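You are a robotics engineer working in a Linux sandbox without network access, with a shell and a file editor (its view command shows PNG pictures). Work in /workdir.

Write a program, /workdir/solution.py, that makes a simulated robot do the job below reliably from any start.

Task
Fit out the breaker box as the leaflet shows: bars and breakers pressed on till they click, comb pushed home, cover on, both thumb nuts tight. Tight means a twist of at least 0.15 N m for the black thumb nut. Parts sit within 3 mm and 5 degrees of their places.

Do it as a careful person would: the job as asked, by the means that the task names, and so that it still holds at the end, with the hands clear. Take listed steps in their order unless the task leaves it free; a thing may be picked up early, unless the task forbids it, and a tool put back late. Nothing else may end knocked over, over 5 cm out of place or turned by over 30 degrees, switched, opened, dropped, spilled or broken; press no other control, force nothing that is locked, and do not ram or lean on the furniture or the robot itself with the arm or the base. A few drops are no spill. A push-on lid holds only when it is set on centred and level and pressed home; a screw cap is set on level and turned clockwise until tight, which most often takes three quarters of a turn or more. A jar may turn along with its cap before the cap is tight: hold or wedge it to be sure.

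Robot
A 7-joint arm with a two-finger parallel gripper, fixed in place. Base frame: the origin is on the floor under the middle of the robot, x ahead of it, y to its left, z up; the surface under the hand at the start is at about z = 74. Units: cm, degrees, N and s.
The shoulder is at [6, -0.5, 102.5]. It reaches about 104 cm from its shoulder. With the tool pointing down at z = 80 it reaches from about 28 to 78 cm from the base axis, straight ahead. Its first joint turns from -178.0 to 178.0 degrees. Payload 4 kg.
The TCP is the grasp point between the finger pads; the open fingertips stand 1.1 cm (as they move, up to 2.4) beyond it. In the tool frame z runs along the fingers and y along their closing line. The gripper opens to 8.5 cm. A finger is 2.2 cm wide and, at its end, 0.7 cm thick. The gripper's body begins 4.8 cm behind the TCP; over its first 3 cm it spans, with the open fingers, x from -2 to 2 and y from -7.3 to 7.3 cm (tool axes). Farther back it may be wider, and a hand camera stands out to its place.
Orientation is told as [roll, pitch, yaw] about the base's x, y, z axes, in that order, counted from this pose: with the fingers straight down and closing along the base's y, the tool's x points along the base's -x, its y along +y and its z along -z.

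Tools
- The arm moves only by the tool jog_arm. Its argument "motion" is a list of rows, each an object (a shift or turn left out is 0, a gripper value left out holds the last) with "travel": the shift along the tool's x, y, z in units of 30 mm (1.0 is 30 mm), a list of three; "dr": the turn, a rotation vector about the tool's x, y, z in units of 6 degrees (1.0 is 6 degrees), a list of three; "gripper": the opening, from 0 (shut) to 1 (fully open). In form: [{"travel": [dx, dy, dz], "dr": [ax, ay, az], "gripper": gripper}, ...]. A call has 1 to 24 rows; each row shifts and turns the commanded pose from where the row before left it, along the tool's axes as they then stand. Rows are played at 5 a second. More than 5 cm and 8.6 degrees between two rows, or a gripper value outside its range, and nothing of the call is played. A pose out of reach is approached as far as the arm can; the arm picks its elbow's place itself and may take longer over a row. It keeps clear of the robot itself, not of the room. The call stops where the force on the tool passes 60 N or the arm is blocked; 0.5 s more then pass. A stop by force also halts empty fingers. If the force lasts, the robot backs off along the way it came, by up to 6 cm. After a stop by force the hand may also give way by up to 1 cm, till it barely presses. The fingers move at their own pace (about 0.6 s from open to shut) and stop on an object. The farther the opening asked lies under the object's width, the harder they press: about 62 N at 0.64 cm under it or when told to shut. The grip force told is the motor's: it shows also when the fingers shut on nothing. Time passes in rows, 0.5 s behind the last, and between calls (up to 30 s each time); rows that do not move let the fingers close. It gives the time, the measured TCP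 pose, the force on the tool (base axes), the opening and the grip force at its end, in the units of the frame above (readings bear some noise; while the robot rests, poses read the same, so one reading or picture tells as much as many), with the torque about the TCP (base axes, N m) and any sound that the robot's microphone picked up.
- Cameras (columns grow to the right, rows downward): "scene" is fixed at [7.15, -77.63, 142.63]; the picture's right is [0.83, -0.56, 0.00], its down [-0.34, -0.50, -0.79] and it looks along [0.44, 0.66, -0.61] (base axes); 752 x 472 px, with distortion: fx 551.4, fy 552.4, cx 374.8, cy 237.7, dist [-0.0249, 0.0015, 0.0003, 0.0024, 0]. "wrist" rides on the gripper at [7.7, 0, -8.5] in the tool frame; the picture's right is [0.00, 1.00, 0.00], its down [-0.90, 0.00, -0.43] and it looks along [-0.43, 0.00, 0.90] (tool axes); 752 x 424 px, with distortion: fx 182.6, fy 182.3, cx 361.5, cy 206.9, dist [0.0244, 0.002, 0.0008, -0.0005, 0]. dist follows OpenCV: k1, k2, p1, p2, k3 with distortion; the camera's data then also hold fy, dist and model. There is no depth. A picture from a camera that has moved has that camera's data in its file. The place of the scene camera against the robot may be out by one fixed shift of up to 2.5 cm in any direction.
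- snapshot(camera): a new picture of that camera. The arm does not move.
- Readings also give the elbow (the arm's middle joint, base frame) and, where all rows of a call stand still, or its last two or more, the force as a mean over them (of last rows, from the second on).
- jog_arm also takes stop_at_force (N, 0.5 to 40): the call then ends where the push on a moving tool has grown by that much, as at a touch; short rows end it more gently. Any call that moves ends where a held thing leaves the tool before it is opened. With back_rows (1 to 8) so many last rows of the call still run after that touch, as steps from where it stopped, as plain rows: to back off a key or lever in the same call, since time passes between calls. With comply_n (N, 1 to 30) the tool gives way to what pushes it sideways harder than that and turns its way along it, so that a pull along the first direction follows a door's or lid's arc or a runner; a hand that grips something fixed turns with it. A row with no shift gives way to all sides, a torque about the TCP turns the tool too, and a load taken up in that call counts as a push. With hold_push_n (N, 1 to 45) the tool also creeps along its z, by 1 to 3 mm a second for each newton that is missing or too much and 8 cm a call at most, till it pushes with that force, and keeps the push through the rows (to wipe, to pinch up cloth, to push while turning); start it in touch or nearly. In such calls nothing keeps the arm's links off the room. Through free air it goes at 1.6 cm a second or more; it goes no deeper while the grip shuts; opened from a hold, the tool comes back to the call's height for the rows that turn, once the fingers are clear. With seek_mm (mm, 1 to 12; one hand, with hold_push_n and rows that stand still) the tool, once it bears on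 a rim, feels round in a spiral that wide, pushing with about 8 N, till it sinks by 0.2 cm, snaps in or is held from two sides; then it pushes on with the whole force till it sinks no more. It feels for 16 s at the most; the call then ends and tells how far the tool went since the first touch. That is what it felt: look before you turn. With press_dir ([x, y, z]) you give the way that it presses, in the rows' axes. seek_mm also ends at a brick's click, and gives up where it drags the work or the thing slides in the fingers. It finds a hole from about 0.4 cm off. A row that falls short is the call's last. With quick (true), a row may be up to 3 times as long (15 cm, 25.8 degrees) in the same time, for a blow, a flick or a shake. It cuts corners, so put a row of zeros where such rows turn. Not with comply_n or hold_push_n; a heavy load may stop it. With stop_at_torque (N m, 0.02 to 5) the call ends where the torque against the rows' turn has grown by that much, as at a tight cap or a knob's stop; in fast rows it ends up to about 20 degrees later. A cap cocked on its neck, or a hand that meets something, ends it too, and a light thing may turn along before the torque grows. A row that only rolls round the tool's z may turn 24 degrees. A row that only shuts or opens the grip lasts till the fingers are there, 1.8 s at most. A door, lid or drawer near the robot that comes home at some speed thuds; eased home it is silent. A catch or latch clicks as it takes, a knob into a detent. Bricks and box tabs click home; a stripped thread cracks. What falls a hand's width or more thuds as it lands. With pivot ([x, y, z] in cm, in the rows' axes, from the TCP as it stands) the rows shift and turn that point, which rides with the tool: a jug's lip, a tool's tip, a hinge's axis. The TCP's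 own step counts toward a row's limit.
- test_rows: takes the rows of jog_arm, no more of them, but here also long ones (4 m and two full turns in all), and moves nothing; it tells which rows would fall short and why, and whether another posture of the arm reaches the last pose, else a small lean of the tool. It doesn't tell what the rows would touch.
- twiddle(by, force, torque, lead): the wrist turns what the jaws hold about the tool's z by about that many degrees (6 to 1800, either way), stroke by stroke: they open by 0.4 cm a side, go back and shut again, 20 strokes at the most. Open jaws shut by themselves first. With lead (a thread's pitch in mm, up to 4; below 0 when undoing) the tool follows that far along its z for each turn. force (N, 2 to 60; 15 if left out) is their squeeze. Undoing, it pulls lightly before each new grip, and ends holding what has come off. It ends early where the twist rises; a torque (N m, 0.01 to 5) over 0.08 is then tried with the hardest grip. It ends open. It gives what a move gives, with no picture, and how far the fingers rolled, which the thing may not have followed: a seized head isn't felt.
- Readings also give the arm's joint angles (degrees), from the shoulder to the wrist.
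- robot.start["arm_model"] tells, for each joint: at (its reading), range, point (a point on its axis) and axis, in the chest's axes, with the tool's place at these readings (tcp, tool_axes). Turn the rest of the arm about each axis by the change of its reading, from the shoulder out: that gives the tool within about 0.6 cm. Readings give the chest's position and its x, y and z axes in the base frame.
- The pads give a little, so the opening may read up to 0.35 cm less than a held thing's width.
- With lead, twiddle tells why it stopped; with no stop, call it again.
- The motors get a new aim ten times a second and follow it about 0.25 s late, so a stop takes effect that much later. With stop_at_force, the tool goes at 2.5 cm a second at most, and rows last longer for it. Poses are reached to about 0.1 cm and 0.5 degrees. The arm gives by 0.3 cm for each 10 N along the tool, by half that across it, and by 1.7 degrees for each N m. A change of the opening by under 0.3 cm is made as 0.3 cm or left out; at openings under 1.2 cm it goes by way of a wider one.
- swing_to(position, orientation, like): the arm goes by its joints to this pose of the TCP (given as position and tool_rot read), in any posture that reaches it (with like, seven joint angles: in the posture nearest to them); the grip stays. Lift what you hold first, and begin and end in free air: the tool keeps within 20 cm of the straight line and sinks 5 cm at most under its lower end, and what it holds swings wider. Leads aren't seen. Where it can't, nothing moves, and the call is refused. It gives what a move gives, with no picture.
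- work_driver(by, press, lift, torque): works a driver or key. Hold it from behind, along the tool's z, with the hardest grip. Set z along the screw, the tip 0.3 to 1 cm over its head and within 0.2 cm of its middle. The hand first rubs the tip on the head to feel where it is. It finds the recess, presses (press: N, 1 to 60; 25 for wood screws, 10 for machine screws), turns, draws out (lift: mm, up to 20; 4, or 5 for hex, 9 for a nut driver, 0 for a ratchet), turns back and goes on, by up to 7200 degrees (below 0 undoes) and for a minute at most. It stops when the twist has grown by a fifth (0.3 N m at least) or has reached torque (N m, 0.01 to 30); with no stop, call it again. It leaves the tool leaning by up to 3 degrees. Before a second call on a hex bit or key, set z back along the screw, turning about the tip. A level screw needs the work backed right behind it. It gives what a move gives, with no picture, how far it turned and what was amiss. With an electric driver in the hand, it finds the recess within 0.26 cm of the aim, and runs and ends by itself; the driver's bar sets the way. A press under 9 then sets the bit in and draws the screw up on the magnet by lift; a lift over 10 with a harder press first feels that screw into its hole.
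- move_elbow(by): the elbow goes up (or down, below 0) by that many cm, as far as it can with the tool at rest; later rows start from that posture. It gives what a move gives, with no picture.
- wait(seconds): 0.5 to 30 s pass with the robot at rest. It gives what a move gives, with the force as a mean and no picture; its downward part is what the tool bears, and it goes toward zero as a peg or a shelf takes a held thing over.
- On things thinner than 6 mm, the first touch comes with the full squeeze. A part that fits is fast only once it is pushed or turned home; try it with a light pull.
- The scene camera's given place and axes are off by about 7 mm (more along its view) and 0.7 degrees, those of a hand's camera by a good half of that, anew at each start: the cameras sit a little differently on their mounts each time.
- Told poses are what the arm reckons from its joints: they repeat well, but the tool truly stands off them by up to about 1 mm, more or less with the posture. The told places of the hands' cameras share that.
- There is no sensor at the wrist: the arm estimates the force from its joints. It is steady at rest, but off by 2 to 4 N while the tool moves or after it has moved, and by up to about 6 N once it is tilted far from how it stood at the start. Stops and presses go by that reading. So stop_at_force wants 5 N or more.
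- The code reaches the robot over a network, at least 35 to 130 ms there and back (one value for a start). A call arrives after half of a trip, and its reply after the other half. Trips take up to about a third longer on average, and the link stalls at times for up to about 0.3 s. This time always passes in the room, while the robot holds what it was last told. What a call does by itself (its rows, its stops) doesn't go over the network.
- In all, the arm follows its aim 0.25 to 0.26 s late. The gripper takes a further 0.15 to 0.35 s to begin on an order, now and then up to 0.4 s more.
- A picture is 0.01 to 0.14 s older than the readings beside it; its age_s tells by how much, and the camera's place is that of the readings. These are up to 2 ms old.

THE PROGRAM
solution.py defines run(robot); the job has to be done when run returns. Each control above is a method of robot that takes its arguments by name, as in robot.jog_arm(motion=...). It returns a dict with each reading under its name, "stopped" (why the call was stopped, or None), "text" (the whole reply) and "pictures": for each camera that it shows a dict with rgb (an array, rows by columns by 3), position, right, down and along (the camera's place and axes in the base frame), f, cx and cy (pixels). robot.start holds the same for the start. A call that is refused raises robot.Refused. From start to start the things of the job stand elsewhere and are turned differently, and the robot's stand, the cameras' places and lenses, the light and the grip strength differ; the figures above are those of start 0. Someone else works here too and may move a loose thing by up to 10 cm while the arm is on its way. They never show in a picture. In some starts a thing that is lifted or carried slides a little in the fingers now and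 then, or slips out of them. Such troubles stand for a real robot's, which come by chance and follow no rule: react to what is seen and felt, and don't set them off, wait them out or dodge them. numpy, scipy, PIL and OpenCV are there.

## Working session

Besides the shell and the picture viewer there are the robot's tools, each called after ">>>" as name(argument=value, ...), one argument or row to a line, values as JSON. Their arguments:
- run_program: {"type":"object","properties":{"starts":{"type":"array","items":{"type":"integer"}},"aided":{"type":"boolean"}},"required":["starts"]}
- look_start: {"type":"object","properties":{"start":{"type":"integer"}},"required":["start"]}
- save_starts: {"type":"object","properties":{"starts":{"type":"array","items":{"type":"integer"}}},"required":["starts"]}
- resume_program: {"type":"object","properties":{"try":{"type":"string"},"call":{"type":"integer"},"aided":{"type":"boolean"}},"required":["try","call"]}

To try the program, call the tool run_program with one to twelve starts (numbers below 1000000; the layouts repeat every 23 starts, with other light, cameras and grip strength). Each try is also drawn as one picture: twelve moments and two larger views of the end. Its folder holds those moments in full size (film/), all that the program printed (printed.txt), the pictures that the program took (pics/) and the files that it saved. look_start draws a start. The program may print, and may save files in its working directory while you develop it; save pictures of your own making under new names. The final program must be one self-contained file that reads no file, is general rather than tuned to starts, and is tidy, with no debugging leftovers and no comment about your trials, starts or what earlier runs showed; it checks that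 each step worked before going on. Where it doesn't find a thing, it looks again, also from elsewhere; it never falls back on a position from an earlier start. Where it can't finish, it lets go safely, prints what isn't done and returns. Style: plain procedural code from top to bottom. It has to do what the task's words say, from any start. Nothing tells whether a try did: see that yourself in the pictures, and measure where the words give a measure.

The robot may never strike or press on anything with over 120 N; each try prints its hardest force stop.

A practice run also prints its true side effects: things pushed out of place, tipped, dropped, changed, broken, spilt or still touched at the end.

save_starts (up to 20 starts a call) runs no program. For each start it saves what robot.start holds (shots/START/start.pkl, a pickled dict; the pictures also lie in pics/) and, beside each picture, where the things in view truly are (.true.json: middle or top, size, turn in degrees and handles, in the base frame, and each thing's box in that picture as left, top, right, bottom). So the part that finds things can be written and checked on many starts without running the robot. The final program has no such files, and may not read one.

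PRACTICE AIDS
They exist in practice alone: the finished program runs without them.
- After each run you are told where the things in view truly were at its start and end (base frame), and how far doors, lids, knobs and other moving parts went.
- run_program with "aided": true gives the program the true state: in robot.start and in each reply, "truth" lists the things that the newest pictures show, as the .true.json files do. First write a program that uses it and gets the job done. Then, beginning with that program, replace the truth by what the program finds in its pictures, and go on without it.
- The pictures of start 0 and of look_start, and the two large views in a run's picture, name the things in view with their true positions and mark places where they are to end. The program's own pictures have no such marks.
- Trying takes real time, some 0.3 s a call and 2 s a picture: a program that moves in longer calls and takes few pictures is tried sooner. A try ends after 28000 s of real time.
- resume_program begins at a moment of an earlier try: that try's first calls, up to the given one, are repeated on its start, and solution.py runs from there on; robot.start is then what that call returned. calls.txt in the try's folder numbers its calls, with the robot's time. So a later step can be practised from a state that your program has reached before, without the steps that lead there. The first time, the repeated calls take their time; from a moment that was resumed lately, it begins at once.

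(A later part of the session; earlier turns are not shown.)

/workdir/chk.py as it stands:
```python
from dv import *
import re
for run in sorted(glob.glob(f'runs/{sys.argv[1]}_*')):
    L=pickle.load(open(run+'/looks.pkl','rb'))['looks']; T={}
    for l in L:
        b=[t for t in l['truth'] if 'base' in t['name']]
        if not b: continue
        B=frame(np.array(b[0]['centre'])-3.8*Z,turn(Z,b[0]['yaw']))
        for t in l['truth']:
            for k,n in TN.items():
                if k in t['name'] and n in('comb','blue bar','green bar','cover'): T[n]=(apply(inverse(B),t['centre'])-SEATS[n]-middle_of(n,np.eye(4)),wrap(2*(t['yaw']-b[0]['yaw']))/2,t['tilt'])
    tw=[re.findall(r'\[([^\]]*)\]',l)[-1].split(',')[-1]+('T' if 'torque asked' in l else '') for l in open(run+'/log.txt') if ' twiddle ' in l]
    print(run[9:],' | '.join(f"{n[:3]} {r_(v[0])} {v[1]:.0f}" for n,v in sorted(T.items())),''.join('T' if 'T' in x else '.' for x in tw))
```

>>> run_program(
  starts=[156,157,167,169,170,171,172,173,174,175,176,177],
  aided=true,
)

```text
start 156: the program ran to its end; ended at 1396 s after 588 calls; force stops 0; side effects: none; picture: runs/045_start156/film.png
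truly, at the start (base frame, cm): breaker box base middle [58.5, 1.0, 77.8], turned -90.0 degrees; orange comb busbar middle [64.0, 42.3, 74.8], turned -82.0 degrees; breaker box cover middle [56.0, -37.9, 76.7], turned -90.0 degrees; red main switch middle [62.2, 16.7, 77.5], turned -84.0 degrees; earth leakage unit middle [62.3, 23.0, 77.5], turned -99.0 degrees; white breaker middle [55.5, 28.7, 77.5], turned -95.0 degrees; grey breaker middle [50.9, 15.9, 77.5], turned -76.0 degrees; grey breaker middle [53.1, 33.4, 77.5], turned -91.0 degrees; black breaker middle [51.1, 23.9, 77.5], turned -96.0 degrees; blue neutral bar middle [53.2, 53.5, 74.7], turned 82.0 degrees; green earth bar middle [55.0, 38.5, 74.7], turned 145.0 degrees; black thumb nut middle [51.9, -18.7, 74.7], turned -32.0 degrees; black thumb nut middle [46.8, 6.8, 74.7], turned 130.0 degrees; leaflet middle [77.4, 1.0, 87.3], turned -90.0 degrees
truly, at the end (base frame, cm): breaker box base middle [58.5, 1.0, 77.8], turned -90.0 degrees; breaker box cover middle [58.4, 1.1, 78.5], turned -90.0 degrees; red main switch middle [58.5, 6.5, 78.3], turned -90.0 degrees; earth leakage unit middle [58.5, 2.8, 78.3], turned -90.0 degrees; white breaker middle [58.5, 0.1, 78.3], turned -90.0 degrees; grey breaker middle [58.5, -3.6, 78.3], turned -90.0 degrees; grey breaker middle [58.5, -1.8, 78.3], turned -90.0 degrees; black breaker middle [58.5, -5.5, 78.3], turned -90.0 degrees; black thumb nut middle [52.1, 10.7, 80.5], turned -137.0 degrees; black thumb nut middle [64.9, -8.7, 80.5], turned -165.0 degrees; leaflet middle [77.4, 1.0, 87.3], turned -90.0 degrees

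start 157: the program ran to its end; ended at 1174 s after 481 calls; force stops 0; side effects: none; picture: runs/045_start157/film.png
truly, at the start (base frame, cm): breaker box base middle [54.4, -9.5, 77.8], turned 95.0 degrees; orange comb busbar middle [64.1, 28.3, 74.8], turned -86.0 degrees; breaker box cover middle [55.4, -42.7, 76.7], turned -82.0 degrees; red main switch middle [62.5, 7.2, 77.5], turned -77.0 degrees; earth leakage unit middle [62.0, 13.8, 77.5], turned -86.0 degrees; white breaker middle [52.1, 17.6, 77.5], turned -90.0 degrees; grey breaker middle [49.5, 8.8, 77.5], turned -87.0 degrees; grey breaker middle [55.9, 23.3, 77.5], turned -90.0 degrees; black breaker middle [51.9, 13.8, 77.5], turned -88.0 degrees; blue neutral bar middle [48.1, 25.6, 74.7], turned -88.0 degrees; green earth bar middle [58.7, 36.4, 74.7], turned -103.0 degrees; black thumb nut middle [50.4, -27.7, 74.7], turned -81.0 degrees; black thumb nut middle [63.5, -24.6, 74.7], turned -145.0 degrees; leaflet middle [78.6, -8.1, 87.3], turned -89.0 degrees
truly, at the end (base frame, cm): breaker box base middle [54.4, -9.5, 77.8], turned 95.0 degrees; breaker box cover middle [54.4, -9.6, 78.5], turned 94.0 degrees; red main switch middle [54.8, -15.1, 78.3], turned 94.0 degrees; earth leakage unit middle [54.5, -11.4, 78.3], turned 95.0 degrees; white breaker middle [54.3, -8.6, 78.4], turned 94.0 degrees; grey breaker middle [54.0, -4.9, 78.3], turned 95.0 degrees; grey breaker middle [54.1, -6.7, 78.4], turned 94.0 degrees; black breaker middle [53.9, -3.1, 78.3], turned 95.0 degrees; black thumb nut middle [47.2, -0.4, 80.5], turned -172.0 degrees; black thumb nut middle [61.5, -18.7, 80.5], turned -89.0 degrees; leaflet middle [78.6, -8.1, 87.3], turned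 -89.0 degrees; leaflet middle [77.6, -54.0, 87.3], turned 90.0 degrees

start 167: the program ran to its end; ended at 1196 s after 488 calls; force stops 0; side effects: none; picture: runs/045_start167/film.png
truly, at the start (base frame, cm): breaker box base middle [56.8, 0.0, 77.8], turned -87.0 degrees; orange comb busbar middle [62.7, 33.4, 74.8], turned -85.0 degrees; breaker box cover middle [58.5, -30.0, 76.7], turned -90.0 degrees; red main switch middle [62.9, 17.9, 77.5], turned -100.0 degrees; earth leakage unit middle [62.5, 23.9, 77.5], turned -89.0 degrees; white breaker middle [49.2, 29.7, 77.5], turned -87.0 degrees; grey breaker middle [51.1, 18.4, 77.5], turned -80.0 degrees; grey breaker middle [53.6, 36.3, 77.5], turned -102.0 degrees; black breaker middle [52.0, 22.5, 77.5], turned -90.0 degrees; blue neutral bar middle [45.9, 24.4, 74.7], turned -91.0 degrees; green earth bar middle [49.5, 43.2, 74.7], turned 30.0 degrees; black thumb nut middle [44.9, -7.2, 74.7], turned -18.0 degrees; black thumb nut middle [47.0, -20.7, 74.7], turned 28.0 degrees
truly, at the end (base frame, cm): breaker box base middle [56.7, -0.1, 77.8], turned -87.0 degrees; breaker box cover middle [56.7, 0.0, 78.5], turned -87.0 degrees; red main switch middle [56.4, 5.5, 78.3], turned -87.0 degrees; earth leakage unit middle [56.6, 1.8, 78.3], turned -87.0 degrees; white breaker middle [56.8, -1.0, 78.3], turned -87.0 degrees; grey breaker middle [57.0, -4.7, 78.3], turned -87.0 degrees; grey breaker middle [56.9, -2.8, 78.3], turned -87.0 degrees; black breaker middle [57.1, -6.5, 78.3], turned -87.0 degrees; black thumb nut middle [63.6, -9.4, 80.5], turned -103.0 degrees; black thumb nut middle [49.8, 9.3, 80.5], turned -64.0 degrees; leaflet middle [78.1, 0.4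, 87.3], turned -89.0 degrees

start 169: the program ran to its end; ended at 1194 s after 499 calls; force stops 0; side effects: none; picture: runs/045_start169/film.png
truly, at the start (base frame, cm): breaker box base middle [68.5, 1.0, 77.8], turned -90.0 degrees; orange comb busbar middle [61.8, 49.6, 74.8], turned -93.0 degrees; breaker box cover middle [66.3, -33.8, 76.7], turned -95.0 degrees; red main switch middle [71.9, 18.0, 77.5], turned -95.0 degrees; earth leakage unit middle [71.8, 26.5, 77.5], turned -95.0 degrees; white breaker middle [60.4, 26.8, 77.5], turned -102.0 degrees; grey breaker middle [59.5, 18.0, 77.5], turned -82.0 degrees; grey breaker middle [60.7, 36.1, 77.5], turned -76.0 degrees; black breaker middle [59.9, 22.2, 77.5], turned -93.0 degrees; blue neutral bar middle [56.0, 46.5, 74.7], turned -122.0 degrees; green earth bar middle [69.7, 40.1, 74.7], turned -10.0 degrees; black thumb nut middle [56.8, 10.3, 74.7], turned 165.0 degrees; black thumb nut middle [71.3, -15.5, 74.7], turned 109.0 degrees
truly, at the end (base frame, cm): breaker box base middle [68.5, 1.0, 77.8], turned -90.0 degrees; breaker box cover middle [68.5, 1.0, 78.5], turned -90.0 degrees; red main switch middle [68.5, 6.5, 78.3], turned -90.0 degrees; earth leakage unit middle [68.5, 2.8, 78.3], turned -90.0 degrees; white breaker middle [68.5, 0.1, 78.3], turned -90.0 degrees; grey breaker middle [68.5, -3.6, 78.3], turned -90.0 degrees; grey breaker middle [68.5, -1.8, 78.3], turned -90.0 degrees; black breaker middle [68.5, -5.5, 78.3], turned -90.0 degrees; black thumb nut middle [74.9, -8.7, 80.5], turned -133.0 degrees; black thumb nut middle [62.1, 10.7, 80.5], turned 22.0 degrees; leaflet middle [88.8, 1.4, 87.3], turned -90.0 degrees

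start 170: the program ran to its end; ended at 1119 s after 472 calls; force stops 0; side effects: none; picture: runs/045_start170/film.png
truly, at the start (base frame, cm): breaker box base middle [63.5, -9.0, 77.8], turned -90.0 degrees; orange comb busbar middle [66.3, 34.0, 74.8], turned 127.0 degrees; breaker box cover middle [61.3, -39.9, 76.7], turned -95.0 degrees; red main switch middle [66.9, 9.2, 77.5], turned -87.0 degrees; earth leakage unit middle [67.4, 14.6, 77.5], turned -91.0 degrees; white breaker middle [54.3, 16.9, 77.5], turned -95.0 degrees; grey breaker middle [57.1, 8.2, 77.5], turned -104.0 degrees; grey breaker middle [55.6, 25.1, 77.5], turned -94.0 degrees; black breaker middle [57.0, 12.5, 77.5], turned -90.0 degrees; blue neutral bar middle [61.9, 45.2, 74.7], turned -178.0 degrees; green earth bar middle [55.1, 31.8, 74.7], turned -148.0 degrees; black thumb nut middle [50.9, 1.4, 74.7], turned 103.0 degrees; black thumb nut middle [52.9, -23.7, 74.7], turned 86.0 degrees
truly, at the end (base frame, cm): breaker box base middle [63.5, -9.0, 77.8], turned -90.0 degrees; breaker box cover middle [63.4, -9.0, 78.5], turned -89.0 degrees; red main switch middle [63.4, -3.5, 78.3], turned -90.0 degrees; earth leakage unit middle [63.5, -7.2, 78.3], turned -90.0 degrees; white breaker middle [63.5, -9.9, 78.3], turned -90.0 degrees; grey breaker middle [63.5, -13.6, 78.3], turned -90.0 degrees; grey breaker middle [63.5, -11.8, 78.3], turned -90.0 degrees; black breaker middle [63.5, -15.5, 78.3], turned -90.0 degrees; black thumb nut middle [69.9, -18.7, 80.5], turned 16.0 degrees; black thumb nut middle [57.0, 0.7, 80.5], turned 12.0 degrees; leaflet middle [83.4, -10.3, 87.3], turned -90.0 degrees

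start 171: the program ran to its end; ended at 1421 s after 601 calls; force stops 0; side effects: none; picture: runs/045_start171/film.png
truly, at the start (base frame, cm): breaker box base middle [58.5, -14.0, 77.8], turned -90.0 degrees; orange comb busbar middle [62.0, 23.9, 74.8], turned -90.0 degrees; breaker box cover middle [55.3, -47.0, 76.7], turned -78.0 degrees; red main switch middle [62.5, 0.9, 77.5], turned -99.0 degrees; earth leakage unit middle [61.3, 11.4, 75.8], turned -124.0 degrees; white breaker middle [50.8, 14.1, 77.5], turned -89.0 degrees; grey breaker middle [52.2, 1.8, 77.5], turned -88.0 degrees; grey breaker middle [52.3, 18.3, 77.5], turned -94.0 degrees; black breaker middle [49.2, 10.3, 77.5], turned -86.0 degrees; blue neutral bar middle [49.1, 23.5, 74.7], turned 37.0 degrees; green earth bar middle [55.0, 31.1, 74.7], turned 44.0 degrees; black thumb nut middle [45.9, -19.6, 74.7], turned -61.0 degrees; black thumb nut middle [46.8, -15.0, 74.7], turned -172.0 degrees
truly, at the end (base frame, cm): breaker box base middle [58.5, -14.0, 77.8], turned -90.0 degrees; breaker box cover middle [58.4, -13.9, 78.5], turned -90.0 degrees; red main switch middle [58.4, -8.5, 78.3], turned -90.0 degrees; earth leakage unit middle [58.5, -12.2, 78.3], turned -90.0 degrees; white breaker middle [58.5, -14.9, 78.3], turned -90.0 degrees; grey breaker middle [58.5, -18.6, 78.3], turned -90.0 degrees; grey breaker middle [58.5, -16.8, 78.3], turned -90.0 degrees; black breaker middle [58.5, -20.5, 78.3], turned -90.0 degrees; black thumb nut middle [64.9, -23.7, 80.5], turned 148.0 degrees; black thumb nut middle [52.0, -4.4, 80.5], turned 98.0 degrees; leaflet middle [77.7, -14.2, 87.3], turned -91.0 degrees

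start 172: the program ran to its end; ended at 1181 s after 504 calls; force stops 0; side effects: none; picture: runs/045_start172/film.png
truly, at the start (base frame, cm): breaker box base middle [68.3, 0.4, 77.8], turned -90.0 degrees; orange comb busbar middle [71.1, 40.5, 74.8], turned 96.0 degrees; breaker box cover middle [68.5, -30.0, 76.7], turned -90.0 degrees; red main switch middle [72.5, 17.1, 75.8], turned -130.0 degrees; earth leakage unit middle [71.6, 28.1, 75.8], turned 134.0 degrees; white breaker middle [61.8, 27.3, 77.5], turned -80.0 degrees; grey breaker middle [61.8, 17.4, 77.5], turned -99.0 degrees; grey breaker middle [59.9, 34.9, 77.5], turned -100.0 degrees; black breaker middle [62.0, 22.5, 77.5], turned -90.0 degrees; blue neutral bar middle [58.6, 47.8, 74.7], turned 113.0 degrees; green earth bar middle [65.4, 44.3, 75.1], turned -83.0 degrees; black thumb nut middle [57.4, -24.2, 74.7], turned -2.0 degrees; black thumb nut middle [55.7, -4.2, 74.7], turned -167.0 degrees
truly, at the end (base frame, cm): breaker box base middle [68.3, 0.4, 77.8], turned -90.0 degrees; breaker box cover middle [68.2, 0.5, 78.5], turned -89.0 degrees; red main switch middle [68.2, 6.0, 78.3], turned -90.0 degrees; earth leakage unit middle [68.2, 2.3, 78.3], turned -90.0 degrees; white breaker middle [68.3, -0.5, 78.3], turned -90.0 degrees; grey breaker middle [68.3, -2.3, 78.3], turned -90.0 degrees; grey breaker middle [68.3, -4.2, 78.3], turned -90.0 degrees; black breaker middle [68.3, -6.0, 78.3], turned -89.0 degrees; black thumb nut middle [61.8, 10.1, 80.5], turned -90.0 degrees; black thumb nut middle [74.7, -9.2, 80.5], turned -94.0 degrees; leaflet middle [88.7, 2.2, 87.3], turned -90.0 degrees

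start 173: the program ran to its end; ended at 1169 s after 468 calls; force stops 0; side effects: none; picture: runs/045_start173/film.png
truly, at the start (base frame, cm): breaker box base middle [57.1, -0.2, 77.8], turned -90.0 degrees; orange comb busbar middle [52.5, 43.0, 74.8], turned 1.0 degrees; breaker box cover middle [55.5, -34.3, 76.7], turned -92.0 degrees; red main switch middle [62.0, 16.9, 77.5], turned -87.0 degrees; earth leakage unit middle [61.9, 24.5, 77.5], turned -88.0 degrees; white breaker middle [53.1, 29.4, 77.5], turned -85.0 degrees; grey breaker middle [51.4, 14.6, 77.5], turned -106.0 degrees; grey breaker middle [54.2, 34.7, 77.5], turned -86.0 degrees; black breaker middle [50.1, 20.0, 77.5], turned -83.0 degrees; blue neutral bar middle [53.6, 54.4, 74.7], turned -176.0 degrees; green earth bar middle [62.6, 47.4, 74.7], turned -73.0 degrees; black thumb nut middle [45.5, 4.3, 74.7], turned 53.0 degrees; black thumb nut middle [53.4, -18.6, 74.7], turned 69.0 degrees
truly, at the end (base frame, cm): breaker box base middle [57.1, -0.2, 77.8], turned -90.0 degrees; breaker box cover middle [57.1, -0.2, 78.5], turned -90.0 degrees; red main switch middle [57.1, 5.3, 78.3], turned -90.0 degrees; earth leakage unit middle [57.1, 1.6, 78.3], turned -90.0 degrees; white breaker middle [57.1, -1.1, 78.3], turned -90.0 degrees; grey breaker middle [57.1, -4.8, 78.3], turned -90.0 degrees; grey breaker middle [57.1, -3.0, 78.3], turned -90.0 degrees; black breaker middle [57.1, -6.7, 78.3], turned -90.0 degrees; black thumb nut middle [63.5, -9.9, 80.5], turned -33.0 degrees; black thumb nut middle [50.7, 9.5, 80.5], turned -29.0 degrees; leaflet middle [78.6, 1.5, 87.3], turned -91.0 degrees

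start 174: the program ran to its end; ended at 1303 s after 520 calls; force stops 0; side effects: none; picture: runs/045_start174/film.png
truly, at the start (base frame, cm): breaker box base middle [63.5, -4.0, 77.8], turned -90.0 degrees; orange comb busbar middle [67.9, 42.7, 74.8], turned -113.0 degrees; breaker box cover middle [60.4, -36.3, 76.7], turned -87.0 degrees; red main switch middle [66.8, 10.9, 77.5], turned -92.0 degrees; earth leakage unit middle [67.7, 21.3, 75.8], turned -18.0 degrees; white breaker middle [55.2, 22.1, 77.5], turned -85.0 degrees; grey breaker middle [56.6, 11.9, 77.5], turned -70.0 degrees; grey breaker middle [62.7, 29.4, 77.5], turned -84.0 degrees; black breaker middle [57.1, 18.3, 77.5], turned -87.0 degrees; blue neutral bar middle [53.9, 27.0, 74.7], turned 174.0 degrees; green earth bar middle [53.0, 43.8, 74.7], turned 125.0 degrees; black thumb nut middle [68.0, -21.1, 74.7], turned -96.0 degrees; black thumb nut middle [51.2, -3.5, 74.7], turned -52.0 degrees
truly, at the end (base frame, cm): breaker box base middle [63.5, -4.0, 77.8], turned -90.0 degrees; breaker box cover middle [63.5, -4.0, 78.5], turned -90.0 degrees; red main switch middle [63.5, 1.5, 78.3], turned -90.0 degrees; earth leakage unit middle [63.5, -2.2, 78.3], turned -90.0 degrees; white breaker middle [63.5, -4.9, 78.3], turned -90.0 degrees; grey breaker middle [63.5, -6.8, 78.3], turned -90.0 degrees; grey breaker middle [63.5, -8.6, 78.3], turned -90.0 degrees; black breaker middle [63.5, -10.5, 78.3], turned -90.0 degrees; black thumb nut middle [69.9, -13.7, 80.5], turned -169.0 degrees; black thumb nut middle [57.1, 5.7, 80.5], turned -147.0 degrees; leaflet middle [82.4, -4.0, 87.3], turned -90.0 degrees

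start 175: the program ran to its end; ended at 1211 s after 511 calls; force stops 0; side effects: none; picture: runs/045_start175/film.png
truly, at the start (base frame, cm): breaker box base middle [68.5, -4.0, 77.8], turned -90.0 degrees; orange comb busbar middle [72.2, 30.1, 74.8], turned 84.0 degrees; breaker box cover middle [68.5, -35.0, 76.7], turned -90.0 degrees; red main switch middle [72.0, 15.1, 77.5], turned -97.0 degrees; earth leakage unit middle [68.6, 45.8, 75.8], turned 179.0 degrees; white breaker middle [64.0, 23.8, 77.5], turned -78.0 degrees; grey breaker middle [62.2, 13.5, 77.5], turned -94.0 degrees; grey breaker middle [62.0, 28.5, 77.5], turned -90.0 degrees; black breaker middle [61.0, 18.0, 77.5], turned -88.0 degrees; blue neutral bar middle [56.6, 5.0, 74.7], turned 37.0 degrees; green earth bar middle [65.7, 34.6, 74.7], turned -52.0 degrees; black thumb nut middle [56.8, -31.5, 74.7], turned -109.0 degrees; black thumb nut middle [56.3, -16.1, 74.7], turned -35.0 degrees; leaflet middle [88.0, -3.1, 87.3], turned -90.0 degrees
truly, at the end (base frame, cm): breaker box base middle [68.5, -4.0, 77.8], turned -90.0 degrees; breaker box cover middle [68.4, -4.0, 78.5], turned -90.0 degrees; red main switch middle [68.5, 1.6, 78.3], turned -90.0 degrees; earth leakage unit middle [68.5, -2.1, 78.3], turned -90.0 degrees; white breaker middle [68.5, -4.9, 78.3], turned -90.0 degrees; grey breaker middle [68.5, -8.6, 78.3], turned -90.0 degrees; grey breaker middle [68.5, -6.8, 78.3], turned -90.0 degrees; black breaker middle [68.5, -10.5, 78.3], turned -90.0 degrees; black thumb nut middle [62.1, 5.7, 80.5], turned 153.0 degrees; black thumb nut middle [74.9, -13.7, 80.5], turned -122.0 degrees; leaflet middle [88.0, -3.1, 87.3],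 turned -90.0 degrees

start 176: the program ran to its end; ended at 1254 s after 534 calls; force stops 0; side effects: none; picture: runs/045_start176/film.png
truly, at the start (base frame, cm): breaker box base middle [62.0, -8.5, 77.8], turned -88.0 degrees; orange comb busbar middle [59.8, 27.7, 74.8], turned -2.0 degrees; breaker box cover middle [60.8, -50.9, 76.7], turned -92.0 degrees; red main switch middle [68.2, 7.2, 77.5], turned -92.0 degrees; earth leakage unit middle [67.0, 15.9, 77.5], turned -79.0 degrees; white breaker middle [56.7, 16.9, 77.5], turned -88.0 degrees; grey breaker middle [58.4, 8.2, 77.5], turned -103.0 degrees; grey breaker middle [61.1, 22.4, 77.5], turned -88.0 degrees; black breaker middle [56.1, 12.8, 77.5], turned -93.0 degrees; blue neutral bar middle [57.4, 36.9, 74.7], turned 63.0 degrees; green earth bar middle [67.2, 40.5, 74.7], turned -3.0 degrees; black thumb nut middle [66.9, -26.2, 74.7], turned -67.0 degrees; black thumb nut middle [50.4, -6.5, 74.7], turned 77.0 degrees
truly, at the end (base frame, cm): breaker box base middle [62.0, -8.5, 77.8], turned -88.0 degrees; breaker box cover middle [62.0, -8.5, 78.5], turned -88.0 degrees; red main switch middle [61.8, -3.0, 78.3], turned -88.0 degrees; earth leakage unit middle [61.9, -6.7, 78.3], turned -88.0 degrees; white breaker middle [62.0, -9.5, 78.3], turned -88.0 degrees; grey breaker middle [62.2, -13.2, 78.3], turned -88.0 degrees; grey breaker middle [62.1, -11.3, 78.3], turned -88.0 degrees; black breaker middle [62.2, -15.0, 78.3], turned -88.0 degrees; black thumb nut middle [55.2, 0.9, 80.5], turned -158.0 degrees; black thumb nut middle [68.8, -18.0, 80.5], turned 128.0 degrees; leaflet middle [82.4, -9.0, 87.3], turned -90.0 degrees

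start 177: the program ran to its end; ended at 1191 s after 500 calls; force stops 0; side effects: none; picture: runs/045_start177/film.png
truly, at the start (base frame, cm): breaker box base middle [68.5, -9.0, 77.8], turned -90.0 degrees; orange comb busbar middle [71.9, 28.5, 74.8], turned 104.0 degrees; breaker box cover middle [66.3, -40.4, 76.7], turned -78.0 degrees; red main switch middle [71.6, 11.5, 77.5], turned -92.0 degrees; earth leakage unit middle [63.1, 36.0, 75.8], turned -149.0 degrees; white breaker middle [66.3, 19.2, 77.5], turned -89.0 degrees; grey breaker middle [67.4, 5.7, 77.5], turned -90.0 degrees; grey breaker middle [62.0, 23.5, 77.5], turned -90.0 degrees; black breaker middle [60.1, 9.8, 77.5], turned -96.0 degrees; blue neutral bar middle [67.6, 41.4, 74.7], turned 16.0 degrees; green earth bar middle [57.9, 17.4, 74.7], turned -97.0 degrees; black thumb nut middle [61.3, -24.4, 74.7], turned 116.0 degrees; black thumb nut middle [71.4, -23.5, 74.7], turned 124.0 degrees
truly, at the end (base frame, cm): breaker box base middle [67.6, -9.1, 77.8], turned -90.0 degrees; breaker box cover middle [67.5, -9.0, 78.5], turned -90.0 degrees; red main switch middle [67.6, -3.5, 78.3], turned -90.0 degrees; earth leakage unit middle [67.6, -7.2, 78.3], turned -90.0 degrees; white breaker middle [67.6, -10.0, 78.3], turned -90.0 degrees; grey breaker middle [67.6, -11.8, 78.3], turned -90.0 degrees; grey breaker middle [67.6, -13.7, 78.3], turned -90.0 degrees; black breaker middle [67.6, -15.5, 78.3], turned -90.0 degrees; black thumb nut middle [61.2, 0.6, 80.5], turned 29.0 degrees; black thumb nut middle [74.0, -18.8, 80.5], turned 34.0 degrees; leaflet middle [87.4, -9.0, 87.3], turned -90.0 degrees
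```

```bash
cd /workdir; export OMP_NUM_THREADS=1 OPENBLAS_NUM_THREADS=1; python chk.py 045; grep -h "PRINT\|Error" runs/045_*/log.txt | cut -c1-200; for d in runs/045_*; do echo $d; cat $d/printed.txt | cut -c1-200 | head -8; done
```

```text
start156 blu 0.00 0.00 -0.06 0 | com -0.05 -0.06 -0.00 0 | cov -0.10 -0.10 -0.05 0 | gre 0.00 0.00 -0.06 0 ..TT..TTT
start157 blu 0.02 0.01 -0.06 0 | com -0.12 -0.03 -0.00 0 | cov -0.10 0.01 -0.05 -1 | gre 0.06 0.01 -0.06 0 ..TT..TTT
start167 blu -0.08 0.05 -0.06 0 | com -0.07 0.04 -0.00 0 | cov -0.10 0.01 -0.05 0 | gre -0.07 0.03 -0.06 1 ..TT..TTT
start169 blu 0.00 0.00 -0.06 0 | com 0.05 0.04 -0.00 0 | cov 0.00 0.00 -0.05 0 | gre 0.00 0.00 -0.06 0 ..TT..TTT
start170 blu 0.00 0.00 -0.06 0 | com 0.05 -0.06 -0.00 0 | cov 0.00 -0.10 -0.05 1 | gre 0.00 0.00 -0.06 0 ..TT..TTT
start171 blu 0.00 -0.10 -0.06 0 | com -0.05 -0.06 -0.00 0 | cov -0.10 -0.10 -0.05 0 | gre 0.00 0.00 -0.06 0 ..TT..TTT
start172 blu -0.10 -0.10 -0.06 1 | com 0.15 -0.06 -0.00 0 | cov -0.10 -0.10 -0.05 1 | gre -0.10 0.00 -0.06 0 ..TT..TTT
start173 blu 0.00 -0.00 -0.06 0 | com 0.05 -0.06 -0.00 0 | cov 0.00 0.00 -0.05 0 | gre 0.00 -0.00 -0.06 0 ..TT..TTT
start174 blu 0.00 0.00 -0.06 0 | com -0.05 0.04 -0.00 0 | cov 0.00 0.00 -0.05 0 | gre 0.00 0.00 -0.06 0 ..TT..TTT
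start175 blu 0.00 0.00 -0.06 0 | com -0.05 -0.06 -0.00 0 | cov 0.00 -0.10 -0.05 0 | gre 0.00 0.00 -0.06 0 ..TT..TTT
start176 blu 0.01 -0.04 -0.06 0 | com -0.10 -0.02 -0.00 0 | cov 0.00 0.00 -0.05 0 | gre 0.02 -0.02 -0.06 0 ..TT..TTT
start177 blu 0.00 0.00 -0.06 0 | com -0.05 -0.06 -0.00 0 | cov -0.10 -0.10 -0.05 0 | gre 0.00 0.00 -0.06 0 ..TT..TTT
  55    90 PRINT Trying again: the fingers missed the blue bar
  76   132 PRINT Trying again: it slipped out of the fingers
 306   509 PRINT Trying again: it slipped out of the fingers
 354   595 PRINT Trying again: it slipped out of the fingers
 458   780 PRINT Trying again: it slipped out of the fingers
 123   217 PRINT Trying again: it slipped out of the fingers
 197   356 PRINT Trying again: it slipped out of the fingers
 251   474 PRINT Trying again: it slipped out of the fingers
 303   580 PRINT Trying again: it slipped out of the fingers
  55    94 PRINT Trying again: the fingers missed the blue bar
  77   138 PRINT Trying again: it slipped out of the fingers
 108   195 PRINT Trying again: a thing has moved
 205   369 PRINT Trying again: it slipped out of the fingers
runs/045_start156
runs/045_start157
runs/045_start167
runs/045_start169
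runs/045_start170
runs/045_start171
runs/045_start172
runs/045_start173
runs/045_start174
runs/045_start175
runs/045_start176
runs/045_start177
```

```bash
cd /workdir; cat src/70_work.py
```

```text
# ---------------------------------------------------------------- taking and setting down

def approach(step):
    """Looks at a thing from close by and comes over it as planned; False if the plan no longer suits its place."""
    name, poses = step['name'], world['poses']
    planned = poses[name]
    tool = planned @ step['pick']
    lean = unit(np.cross(-Z, tool[:3, 2])) * min(tilt_of(tool), 20)
    outlook = tool_pose(tool[:3, 3], roll_of(tool), lean)
    set_fingers(step['width'] + 1.2)
    travel(in_the_clear(outlook @ frame((tool[2, 3] - TRAVEL_Z - 2) * Z), bulk()))
    if not look(name) or not alike(planned, poses[name], 0.6, 6):
        return False
    travel(above(shifted(poses[name] @ step['pick'], 2.4 * way_out(tool)), bulk()))
    return True


def grip(step):
    """Grips a thing as planned; False if the plan no longer suits its place."""
    if not approach(step):
        return False
    name, poses = step['name'], world['poses']
    tool = poses[name] @ step['pick']
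    if lower(tool, way=way_out(tool)) < 0.3:
        set_fingers(0)
        if abs(world['width'] - step['width']) < 0.4:
            sunk = step['tool'][:3, :3].T @ poses[name][2, :3] * (world['tcp'][2, 3] - tool[2, 3])
            world['in hand'] = inverse(step['tool'] @ frame(sunk * [1, 0, 1]))
            world['held'], world['held width'] = name, world['width']
            return True
    if name == 'cover' and world['width'] < 0.5:
        poses[name] = poses[name] @ frame(rotation=turn(Z, 180))
    else:
        world['lost'].append(name)
        world['missed'].append(step['pick'])
    set_fingers(step['width'] + 1.2)
    raise Setback('the fingers missed the ' + name)


def release(spare):
    """Opens the fingers by this much and lifts them clear."""
    set_fingers(world['held width'] + spare)
    rise()


def put_down(place):
    """Sets the held thing down on the table at a pose."""
    name = world['held']
    travel(above(place @ inverse(world['in hand']), bulk()))
    if not look():
        raise Setback('a thing has moved')
    if lower(shifted(place, -0.1 * Z) @ inverse(world['in hand']), 5) > 1.25:
        world['blocked'].append(middle_of(name, place))
        raise Setback('the place for the ' + name + ' was not free')
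    release(1.2)
    world['poses'][name], world['doubts'][name] = place, 0


def put_aside():
    """Sets what the hand holds down on a free piece of the table."""
    name, hold = world['held'], {'tool': inverse(world['in hand']), 'width': world['held width']}
    world['plans'] += 1
    maps = height_maps(name)
    as_it_is = laid_flat(name, world['poses'][name])[:3, :3]
    usual = any(rest[2] @ as_it_is[2] > 0.9 for rest in RESTS[name])
    places = free_places(name, RESTS[name] + [as_it_is] * (not usual), maps)
    tools = places @ hold['tool']
    costs = hold_costs(tools[:, None], [hold], maps, collision=50)[:, 0]
    costs += edge_costs(places) + 0.05 * np.linalg.norm(tools[:, :2, 3] - world['tcp'][:2, 3], axis=1)
    for row in np.argsort(costs)[:15]:
        if np.isfinite(costs[row]) and within_reach(tools[row]):
            return put_down(places[row])
    raise Stuck('no room to set the ' + name + ' down')


def roll_comb(step):
    """Rolls a toppled comb over one of its edges with the fingertips."""
    if not approach(step):
        return
    pose, (lying, point, edge, degrees) = world['poses']['comb'], step['roll']
    pose = resting('comb', turn(Z, heading(pose[:3, 0])) @ turn(X, lying), *middle_of('comb', pose)[:2])
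    tool = pose @ step['tool']
    rolled = [pose @ frame(edge, turn(X, -share * degrees)) @ inverse(frame(edge)) for share in np.linspace(0, 1, 11)]
    path = [shifted(tool, apply(each, point) - apply(pose, point) - 0.15 * Z) for each in rolled[:8]]
    if lower(shifted(tool, 0.35 * Z)) < 0.3:
        ahead = unit((rolled[-1] - pose)[:3, 3] * [1, 1, 0])
        move(path + [shifted(path[-1], 0.8 * ahead + 0.4 * Z)], step=0.15)
    rise()
    world['lost'].append('comb')


def push_free(name):
    """Pushes a thing that can't be gripped where it lies, if that can be done, and has it searched for anew."""
    world['pushes'] += 1
    if world['pushes'] > 5:
        raise Stuck('no way to take the ' + name)
    push = plan_push(name)
    if push:
        set_fingers(0)
        travel(above(push[0], bulk()))
        if lower(push[0]) < 0.3:
            move([push[1]], step=0.2, stop_at_force=8)
        rise()
    world['lost'].append(name)


def base_shift():
    """How far the base has to come toward the robot for the upright hand to reach all the seats."""
    points = apply(world['poses']['base'], [(x, y, 12) for x, y, _ in SEATS.values()])
    pulls = np.arange(0, 14, 0.25)
    spare = np.array([spare_reach(np.array([tool_pose(point - pull * X) for point in points])).min() for pull in pulls])
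    return 0 if spare[0] > 1.3 else pulls[np.minimum(spare, 2).argmax()]


def pull_base(distance):
    """Slides the base toward the robot by its rail or, first, takes a thing out of its way."""
    poses = world['poses']
    for name in [name for name in poses if name != 'base']:
        points = apply(poses[name], surface(MODELS[name], 1))[:, None] + np.linspace(0, distance + 0.4, 15)[:, None] * X
        if (np.abs(apply(inverse(poses['base']), points)[..., :2]) < (11.3, 8.3)).all(-1).any():
            step = plan(name, away_from='base')
            if not step:
                raise Stuck('the base is out of reach and the ' + name + ' is in its way')
            if grip(step):
                put_down(step['place'])
            return
    holds = grasps('base')
    tools = np.array([[shifted(poses['base'], -pull * X) @ hold['tool'] for hold in holds] for pull in (0, distance)])
    hold = holds[hold_costs(tools, holds, height_maps('base'), collision=50).sum(0).argmin()]
    if grip(dict(hold, name='base', pick=hold['tool'])):
        move([shifted(world['aim'], -distance * X)], stop_at_force=25)
        pose = poses['base']
        release(1.2)
        poses['base'] = resting('base', turn(Z, heading(pose[:3, 0])), *pose[:2, 3])


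# ---------------------------------------------------------------- mounting

def seat_tool(seat, offset):
    """The tool's pose that has the held part at an offset, in the base's axes, from its seat."""
    return world['poses']['base'] @ shifted(seat, offset) @ inverse(world['in hand'])


def line_up(seat, offset):
    """Brings the held part to an offset from its seat, looking at it and the base from above and from there."""
    for _ in range(4):
        travel(above(seat_tool(seat, offset), bulk()))
        if look('base'):
            move([above(seat_tool(seat, offset), bulk())])
            if lower(seat_tool(seat, offset)) > 0.4:
                raise Setback('something stands over the seat')
            if look('base'):
                move([seat_tool(seat, offset)])
                return
    raise Setback('the base keeps moving')


def rub(offsets):
    """Moves the tool by small offsets along the base's x and y and back, as it presses down lightly."""
    axes, start = world['poses']['base'][:3, :2], shifted(world['aim'], -0.25 * Z)
    move([start] + [shifted(start, axes @ offset) for offset in offsets] + [start], step=0.1)


def clicks():
    """How many parts have been heard to click home, less those heard to come out again."""
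    return world['sounds'].count('snap') - world['sounds'].count('pop')


def press_till_click(wanted):
    """Presses down by steps; a part that goes down without a click is then slid a little along its seat."""
    for goal in (18, 30, 40, 47, 52, 54):
        if clicks() < wanted and world['force'][2] < goal - 2:
            move([shifted(world['aim'], (world['force'][2] - goal) / 23 * Z)], step=0.25)
    move([shifted(world['aim'], max(world['force'][2] - 4, 0) / 23 * Z)], step=0.5)
    eased = world['aim']
    for slide in (0, -0.15, 0.15):
        if clicks() < wanted:
            move([shifted(eased, slide * world['poses']['base'][:3, 0])], step=0.1)
    return clicks() >= wanted


def press_on(name, seat):
    """Presses a bar or a breaker on till it clicks. A breaker goes down clear of its neighbour and of the shelf."""
    bar = 'bar' in name
    if bar:
        lead_in, misses = (0, 0, 1.5), [(0, 0, 0), (0.25, 0, 0), (-0.25, 0, 0)]
    else:
        lead_in, misses = (0.35, 0.15, 1.7), [(0.05, 0, 0), (0.1, 0.12, 0), (0.1, -0.12, 0), (0.25, 0.2, 0)]
    wanted = clicks() + 1
    line_up(seat, lead_in)
    for miss in np.array(misses):
        move([seat_tool(seat, lead_in + miss)], step=0.5)
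        if bar or lower(seat_tool(seat, lead_in + miss - 0.85 * Z)) < 0.2:
            move([seat_tool(seat, miss + 0.75 * Z)], step=0.2)
            if lower(seat_tool(seat, miss - 0.4 * Z), 6) < 0.85:
                if bar:
                    rub([(0.15, 0), (-0.15, 0)])
                if press_till_click(wanted):
                    return release(0.7)
        move([shifted(world['aim'], Z)], step=0.5)
    raise Setback('the ' + name + ' did not click')


def set_comb(seat):
    """Sets the comb on its shelf, in front of the breakers."""
    line_up(seat, (0, -1.65, 0.9))
    if lower(seat_tool(seat, (0, -1.65, -0.3)), 5) > 1.1:
        raise Setback('the comb did not reach its shelf')
    release(0.7)
    world['poses']['comb'] = world['poses']['base'] @ shifted(seat, -1.65 * Y)


def push_comb():
    """Pushes the comb home with the fingers' sides or, for lack of room, a finger's back."""
    poses, seat = world['poses'], frame(SEATS['comb'])
    holds = [{'tool': frame([1.85, -7.35 - face, 2.3 + fingertip(width)], turn(Z, yaw) @ DOWN),
              'width': width, 'face': face}
             for yaw, width, face in ((90, 4, 1.1), (270, 4, 1.1), (0, 0, 0.95), (180, 0, 0.95))]
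    tools = np.array([[poses['base'] @ hold['tool'] for hold in holds]])
    hold = holds[(hold_costs(tools, holds, height_maps('comb'), collision=30)[0] + [0, 0, 12, 12]).argmin()]
    set_fingers(hold['width'])
    off = np.eye(4)
    for force, allowed in ((9, 0.16), (12, 0.2), (16, 0.25), (19, 0.3)):
        start = poses['base'] @ hold['tool']
        travel(above(start, bulk()))
        if lower(start) < 0.3:
            move([poses['base'] @ shifted(hold['tool'], 2.7 * Y)], step=0.2, stop_at_force=force)
            front = apply(inverse(poses['base']), world['tcp'][:3, 3])[1] + hold['face']
            poses['comb'] = poses['base'] @ shifted(seat, min(front + 0.64 - seat[1, 3], 0) * Y)
            if abs(off[0, 3]) > 0.1:
                move([shifted(world['aim'], poses['base'][:3, :2] @ way) for way in ((0, 0.1), (-off[0, 3], 0.1))])
            move([shifted(world['aim'], -poses['base'][:3, 1])], step=1)
        rise()
        if not look('base', 'comb'):
            break
        off = inverse(poses['base'] @ seat) @ poses['comb']
        if abs(off[0, 3]) < allowed and off[1, 3] > -allowed and abs(heading(off[:3, 0])) < 2:
            return
    if off[1, 3] < -0.5:                    # its teeth miss their slots when it lies upside down
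        poses['comb'] = poses['comb'] @ UPSIDE_DOWN
    raise Setback('the comb did not go home')


def touch_cover(y):
    """Touches the cover's top with the shut fingers; returns how far it is over its seat there."""
    yaw = heading((inverse(world['poses']['base']) @ world['aim'] @ frame(rotation=DOWN))[:3, 0])
    tool = world['poses']['base'] @ frame([0, y, 5.5 + fingertip(0)], turn(Z, yaw) @ DOWN)
    travel(above(tool, bulk()))
    return lower(tool, 6) - 0.3


def set_cover(seat):
    """Lets the cover down over the breakers and studs."""
    line_up(seat, (0, 0, 2.9))
    for x, y in ((0, 0), (0, -0.12), (0, 0.12), (0.2, 0), (-0.2, 0),
                 (0.2, -0.2), (-0.2, -0.2), (0.2, 0.2), (-0.2, 0.2)):
        move([seat_tool(seat, (x, y, 2.5))], step=0.5)
        if lower(seat_tool(seat, (x, y, 0.45)), 6) < 0.3:
            break
        move([shifted(world['aim'], Z)], step=0.5)
    else:
        raise Setback('the cover did not go over the studs')
    release(0.4)
    world['poses']['cover'] = world['poses']['base'] @ seat


def rub_cover():
    """Rubs the cover home, forward most of all, since its front wall may rest on the comb's shelf."""
    set_fingers(0)
    higher = -5.5
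    for wide in (0.2, 0.25, 0.3, 0.35):
        touch_cover(higher)
        rub([(0, -2 * wide), (wide, 0), (0, wide), (-wide, 0)])
        front, back = touch_cover(-5.5), touch_cover(6.3)
        if max(front, back) < 0.15 and abs(front - back) < 0.08:
            return
        higher = -5.5 if front > back else 6.3
    print('The cover stands a little proud.')


def nut_tool(name, roll=0.0):
    """The tool's pose round a nut that is on its stud."""
    x, y, _ = world['nuts'][name]
    return tool_pose(apply(world['poses']['base'], [x, y, 6.4 + fingertip(2.48)]), roll)


def tighten(name, resisted=0):
    """Turns the nut between the fingers till it has resisted twice running."""
    for _ in range(10):
        set_fingers(3.7)
        move([nut_tool(name, roll_of(world['aim']))], step=0.5)
        reply = world['robot'].twiddle(by=1080, lead=1, torque=0.3)
        take_readings(reply)
        world['aim'] = world['tcp']
        resisted = resisted + 1 if 'torque asked for' in str(reply['stopped']) else 0
        if resisted == 2 or 'nothing' in str(reply['stopped']):
            break
    set_fingers(3.7)
    rise()
    if resisted < 2:
        raise Stuck('the ' + name + ' does not get tight')


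def set_nut(name, seat):
    """Lets a thumb nut down over its stud, feeling round for it where needed."""
    line_up(seat, (0, 0, 2.6))
    for x, y in ((0, 0), (0.15, 0.15), (-0.15, -0.15), (0.15, -0.15), (-0.15, 0.15)):
        move([seat_tool(seat, (x, y, 2.6))], step=0.5)
        goal = seat_tool(seat, (x, y, 0.3))
        if lower(goal, 5) > 1.05 and lower(goal, 7) > 1.05:
            move([world['aim']], hold_push_n=8, seek_mm=5)
            world['aim'] = world['tcp']
        if world['tcp'][2, 3] < goal[2, 3] + 1.05:
            break
        move([shifted(world['aim'], 0.5 * Z)], step=0.5)
    else:
        raise Setback('the ' + name + ' did not go on its stud')


def come_over_nut(name):
    """Brings the open fingers down round a nut that is on its stud."""
    for _ in range(3):
        set_fingers(3.7)
        travel(above(nut_tool(name), bulk()))
        if look('base') and lower(nut_tool(name)) < 0.3:
            return
    raise Stuck('the ' + name + ' is not on its stud as it should be')


def screw_down(name):
    """Turns a nut that is on its stud, in the fingers or not, till it is tight."""
    world['nuts'][name] = apply(inverse(world['poses']['base']), world['poses'][name][:3, 3])
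    if not world['held']:
        world['nuts'][name] = SEATS[name]
        come_over_nut(name)
    tighten(name)


def check_nut(name):
    """Tries a nut again, since the cover may have settled under the other one."""
    come_over_nut(name)
    tighten(name, 1)


def lies_at_seat(name):
    """Whether the comb, the cover or a nut has dropped just where it was to be let down."""
    pose = inverse(world['poses']['base']) @ world['poses'][name]
    x, y, z = middle_of(name, pose) - middle_of(name, frame(SEATS[name]))
    yaw = wrap(2 * heading(pose[:3, 0])) / 2
    if name == 'comb':
        return abs(x) < 0.6 and -2.6 < y < 0.4 and abs(z) < 0.4 and abs(yaw) < 12
    if name == 'cover':
        return np.hypot(x, y) < 0.7 and z < 1.1 and abs(heading(pose[:3, 0])) < 5
    return 'nut' in name and np.hypot(x, y) < 0.45 and z < 1.7


def set_on_seat(name, seat):
    if name == 'comb':
        set_comb(seat)
    elif name == 'cover':
        set_cover(seat)
    elif 'nut' in name:
        set_nut(name, seat)
    else:
        press_on(name, seat)


def fasten(name):
    """Does what is left to do for a part that has been set on its seat."""
    if name == 'comb':
        push_comb()
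    elif name == 'cover':
        rub_cover()
    elif 'nut' in name:
        screw_down(name)


def bring(name):
    """Makes the next move in bringing a part to its seat; True once it is there."""
    if len(SOLIDS['base']) == len(MODELS['base']) and base_shift():
        pull_base(base_shift())
        return False
    step = plan_with_room(name)
    if not step:
        push_free(name)
    elif 'roll' in step:
        roll_comb(step)
    elif grip(step):
        if step['seat'] is not None:
            set_on_seat(name, step['seat'])
            return True
        put_down(step['place'])
    return False


def fit_part(name):
    """Takes a part, by way of the table where it must be turned or taken anew, and mounts it."""
    world['part'], world['pushes'], arrivals = name, 0, 0
    for _ in range(16):
        try:
            rise()
            search()
            if world['held']:
                put_aside()
            if (arrivals < 2 and lies_at_seat(name)) or bring(name):
                arrivals += 1
                fasten(name)
                SOLIDS['base'] = np.vstack([SOLIDS['base'], MODELS[name] + np.r_[np.repeat(SEATS[name], 2), 0, 0]])
                del world['poses'][name]
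                return
        except Setback as setback:
            print('Trying again:', setback)
    raise Stuck('too many setbacks with the ' + name)


# ---------------------------------------------------------------- the job

def start_up(robot):
    SOLIDS.update(MODELS)
    joints = np.array(robot.start['arm_model']['point'] + [robot.start['arm_model']['tcp']])
    world.clear()
    world.update({
        'robot': robot,
        'links': np.linalg.norm(np.diff(joints[1::2], axis=0), axis=1),
        'shoulder': np.array([joints[0, 0], 0, robot.start['chest position'][2] + joints[1, 2]]),
        'mount': np.eye(4),                 # the hand camera's true pose against its told one
        'table colour': np.full(3, 130.0),
        'front': 36, 'foot': 84,            # the x of the table's edge and of the stands: wide bounds till measured
        'middle stand': 0,                  # the y of the stand behind the base
        'poses': {},                        # of the base and of the parts that are still loose
        'lost': [],                         # the things to search for
        'doubts': {},                       # how often each thing has failed to show where it should be
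        'missed': [],                       # the grasps that came to nothing
        'blocked': [],                      # the places that turned out not to be free
        'nuts': {},                         # where the nuts are on their studs
        'part': None, 'held': None, 'sounds': '', 'plans': 0, 'pushes': 0})
    take_readings(robot.start)
    world['aim'] = world['tcp']


def let_go():
    """Leaves the hand empty and clear of the things."""
    world['lost'].clear()
    if world['held']:
        try:
            rise()
            put_aside()
        except (Stuck, Setback):
            move([shifted(world['aim'], max(world['front'] + 8 - world['aim'][0, 3], 0) * X)])
            move([shifted(world['aim'], (TABLE_Z + 1.5 - world['aim'][2, 3]) * Z)], stop_at_force=6)
            release(0.7)
    travel(in_the_clear(tool_pose(world['tcp'][:3, 3] * [1, 1, 0] + (TABLE_Z + 25) * Z), bulk()))


def run(robot):
    """Mounts the parts in the leaflet's order."""
    start_up(robot)
    to_do = list(SEATS)
    try:
        survey()
        while to_do:
            fit_part(to_do[0])
            del to_do[0]
        check_nut('first nut')
    except (Stuck, Setback, robot.Refused) as reason:
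        print('Stopped:', reason)
        print('Not done:', ', '.join(to_do) or 'the second tightening of the first nut')
    try:
        let_go()
    except (Stuck, Setback, robot.Refused) as reason:
        print('The hand is not clear:', reason)
```

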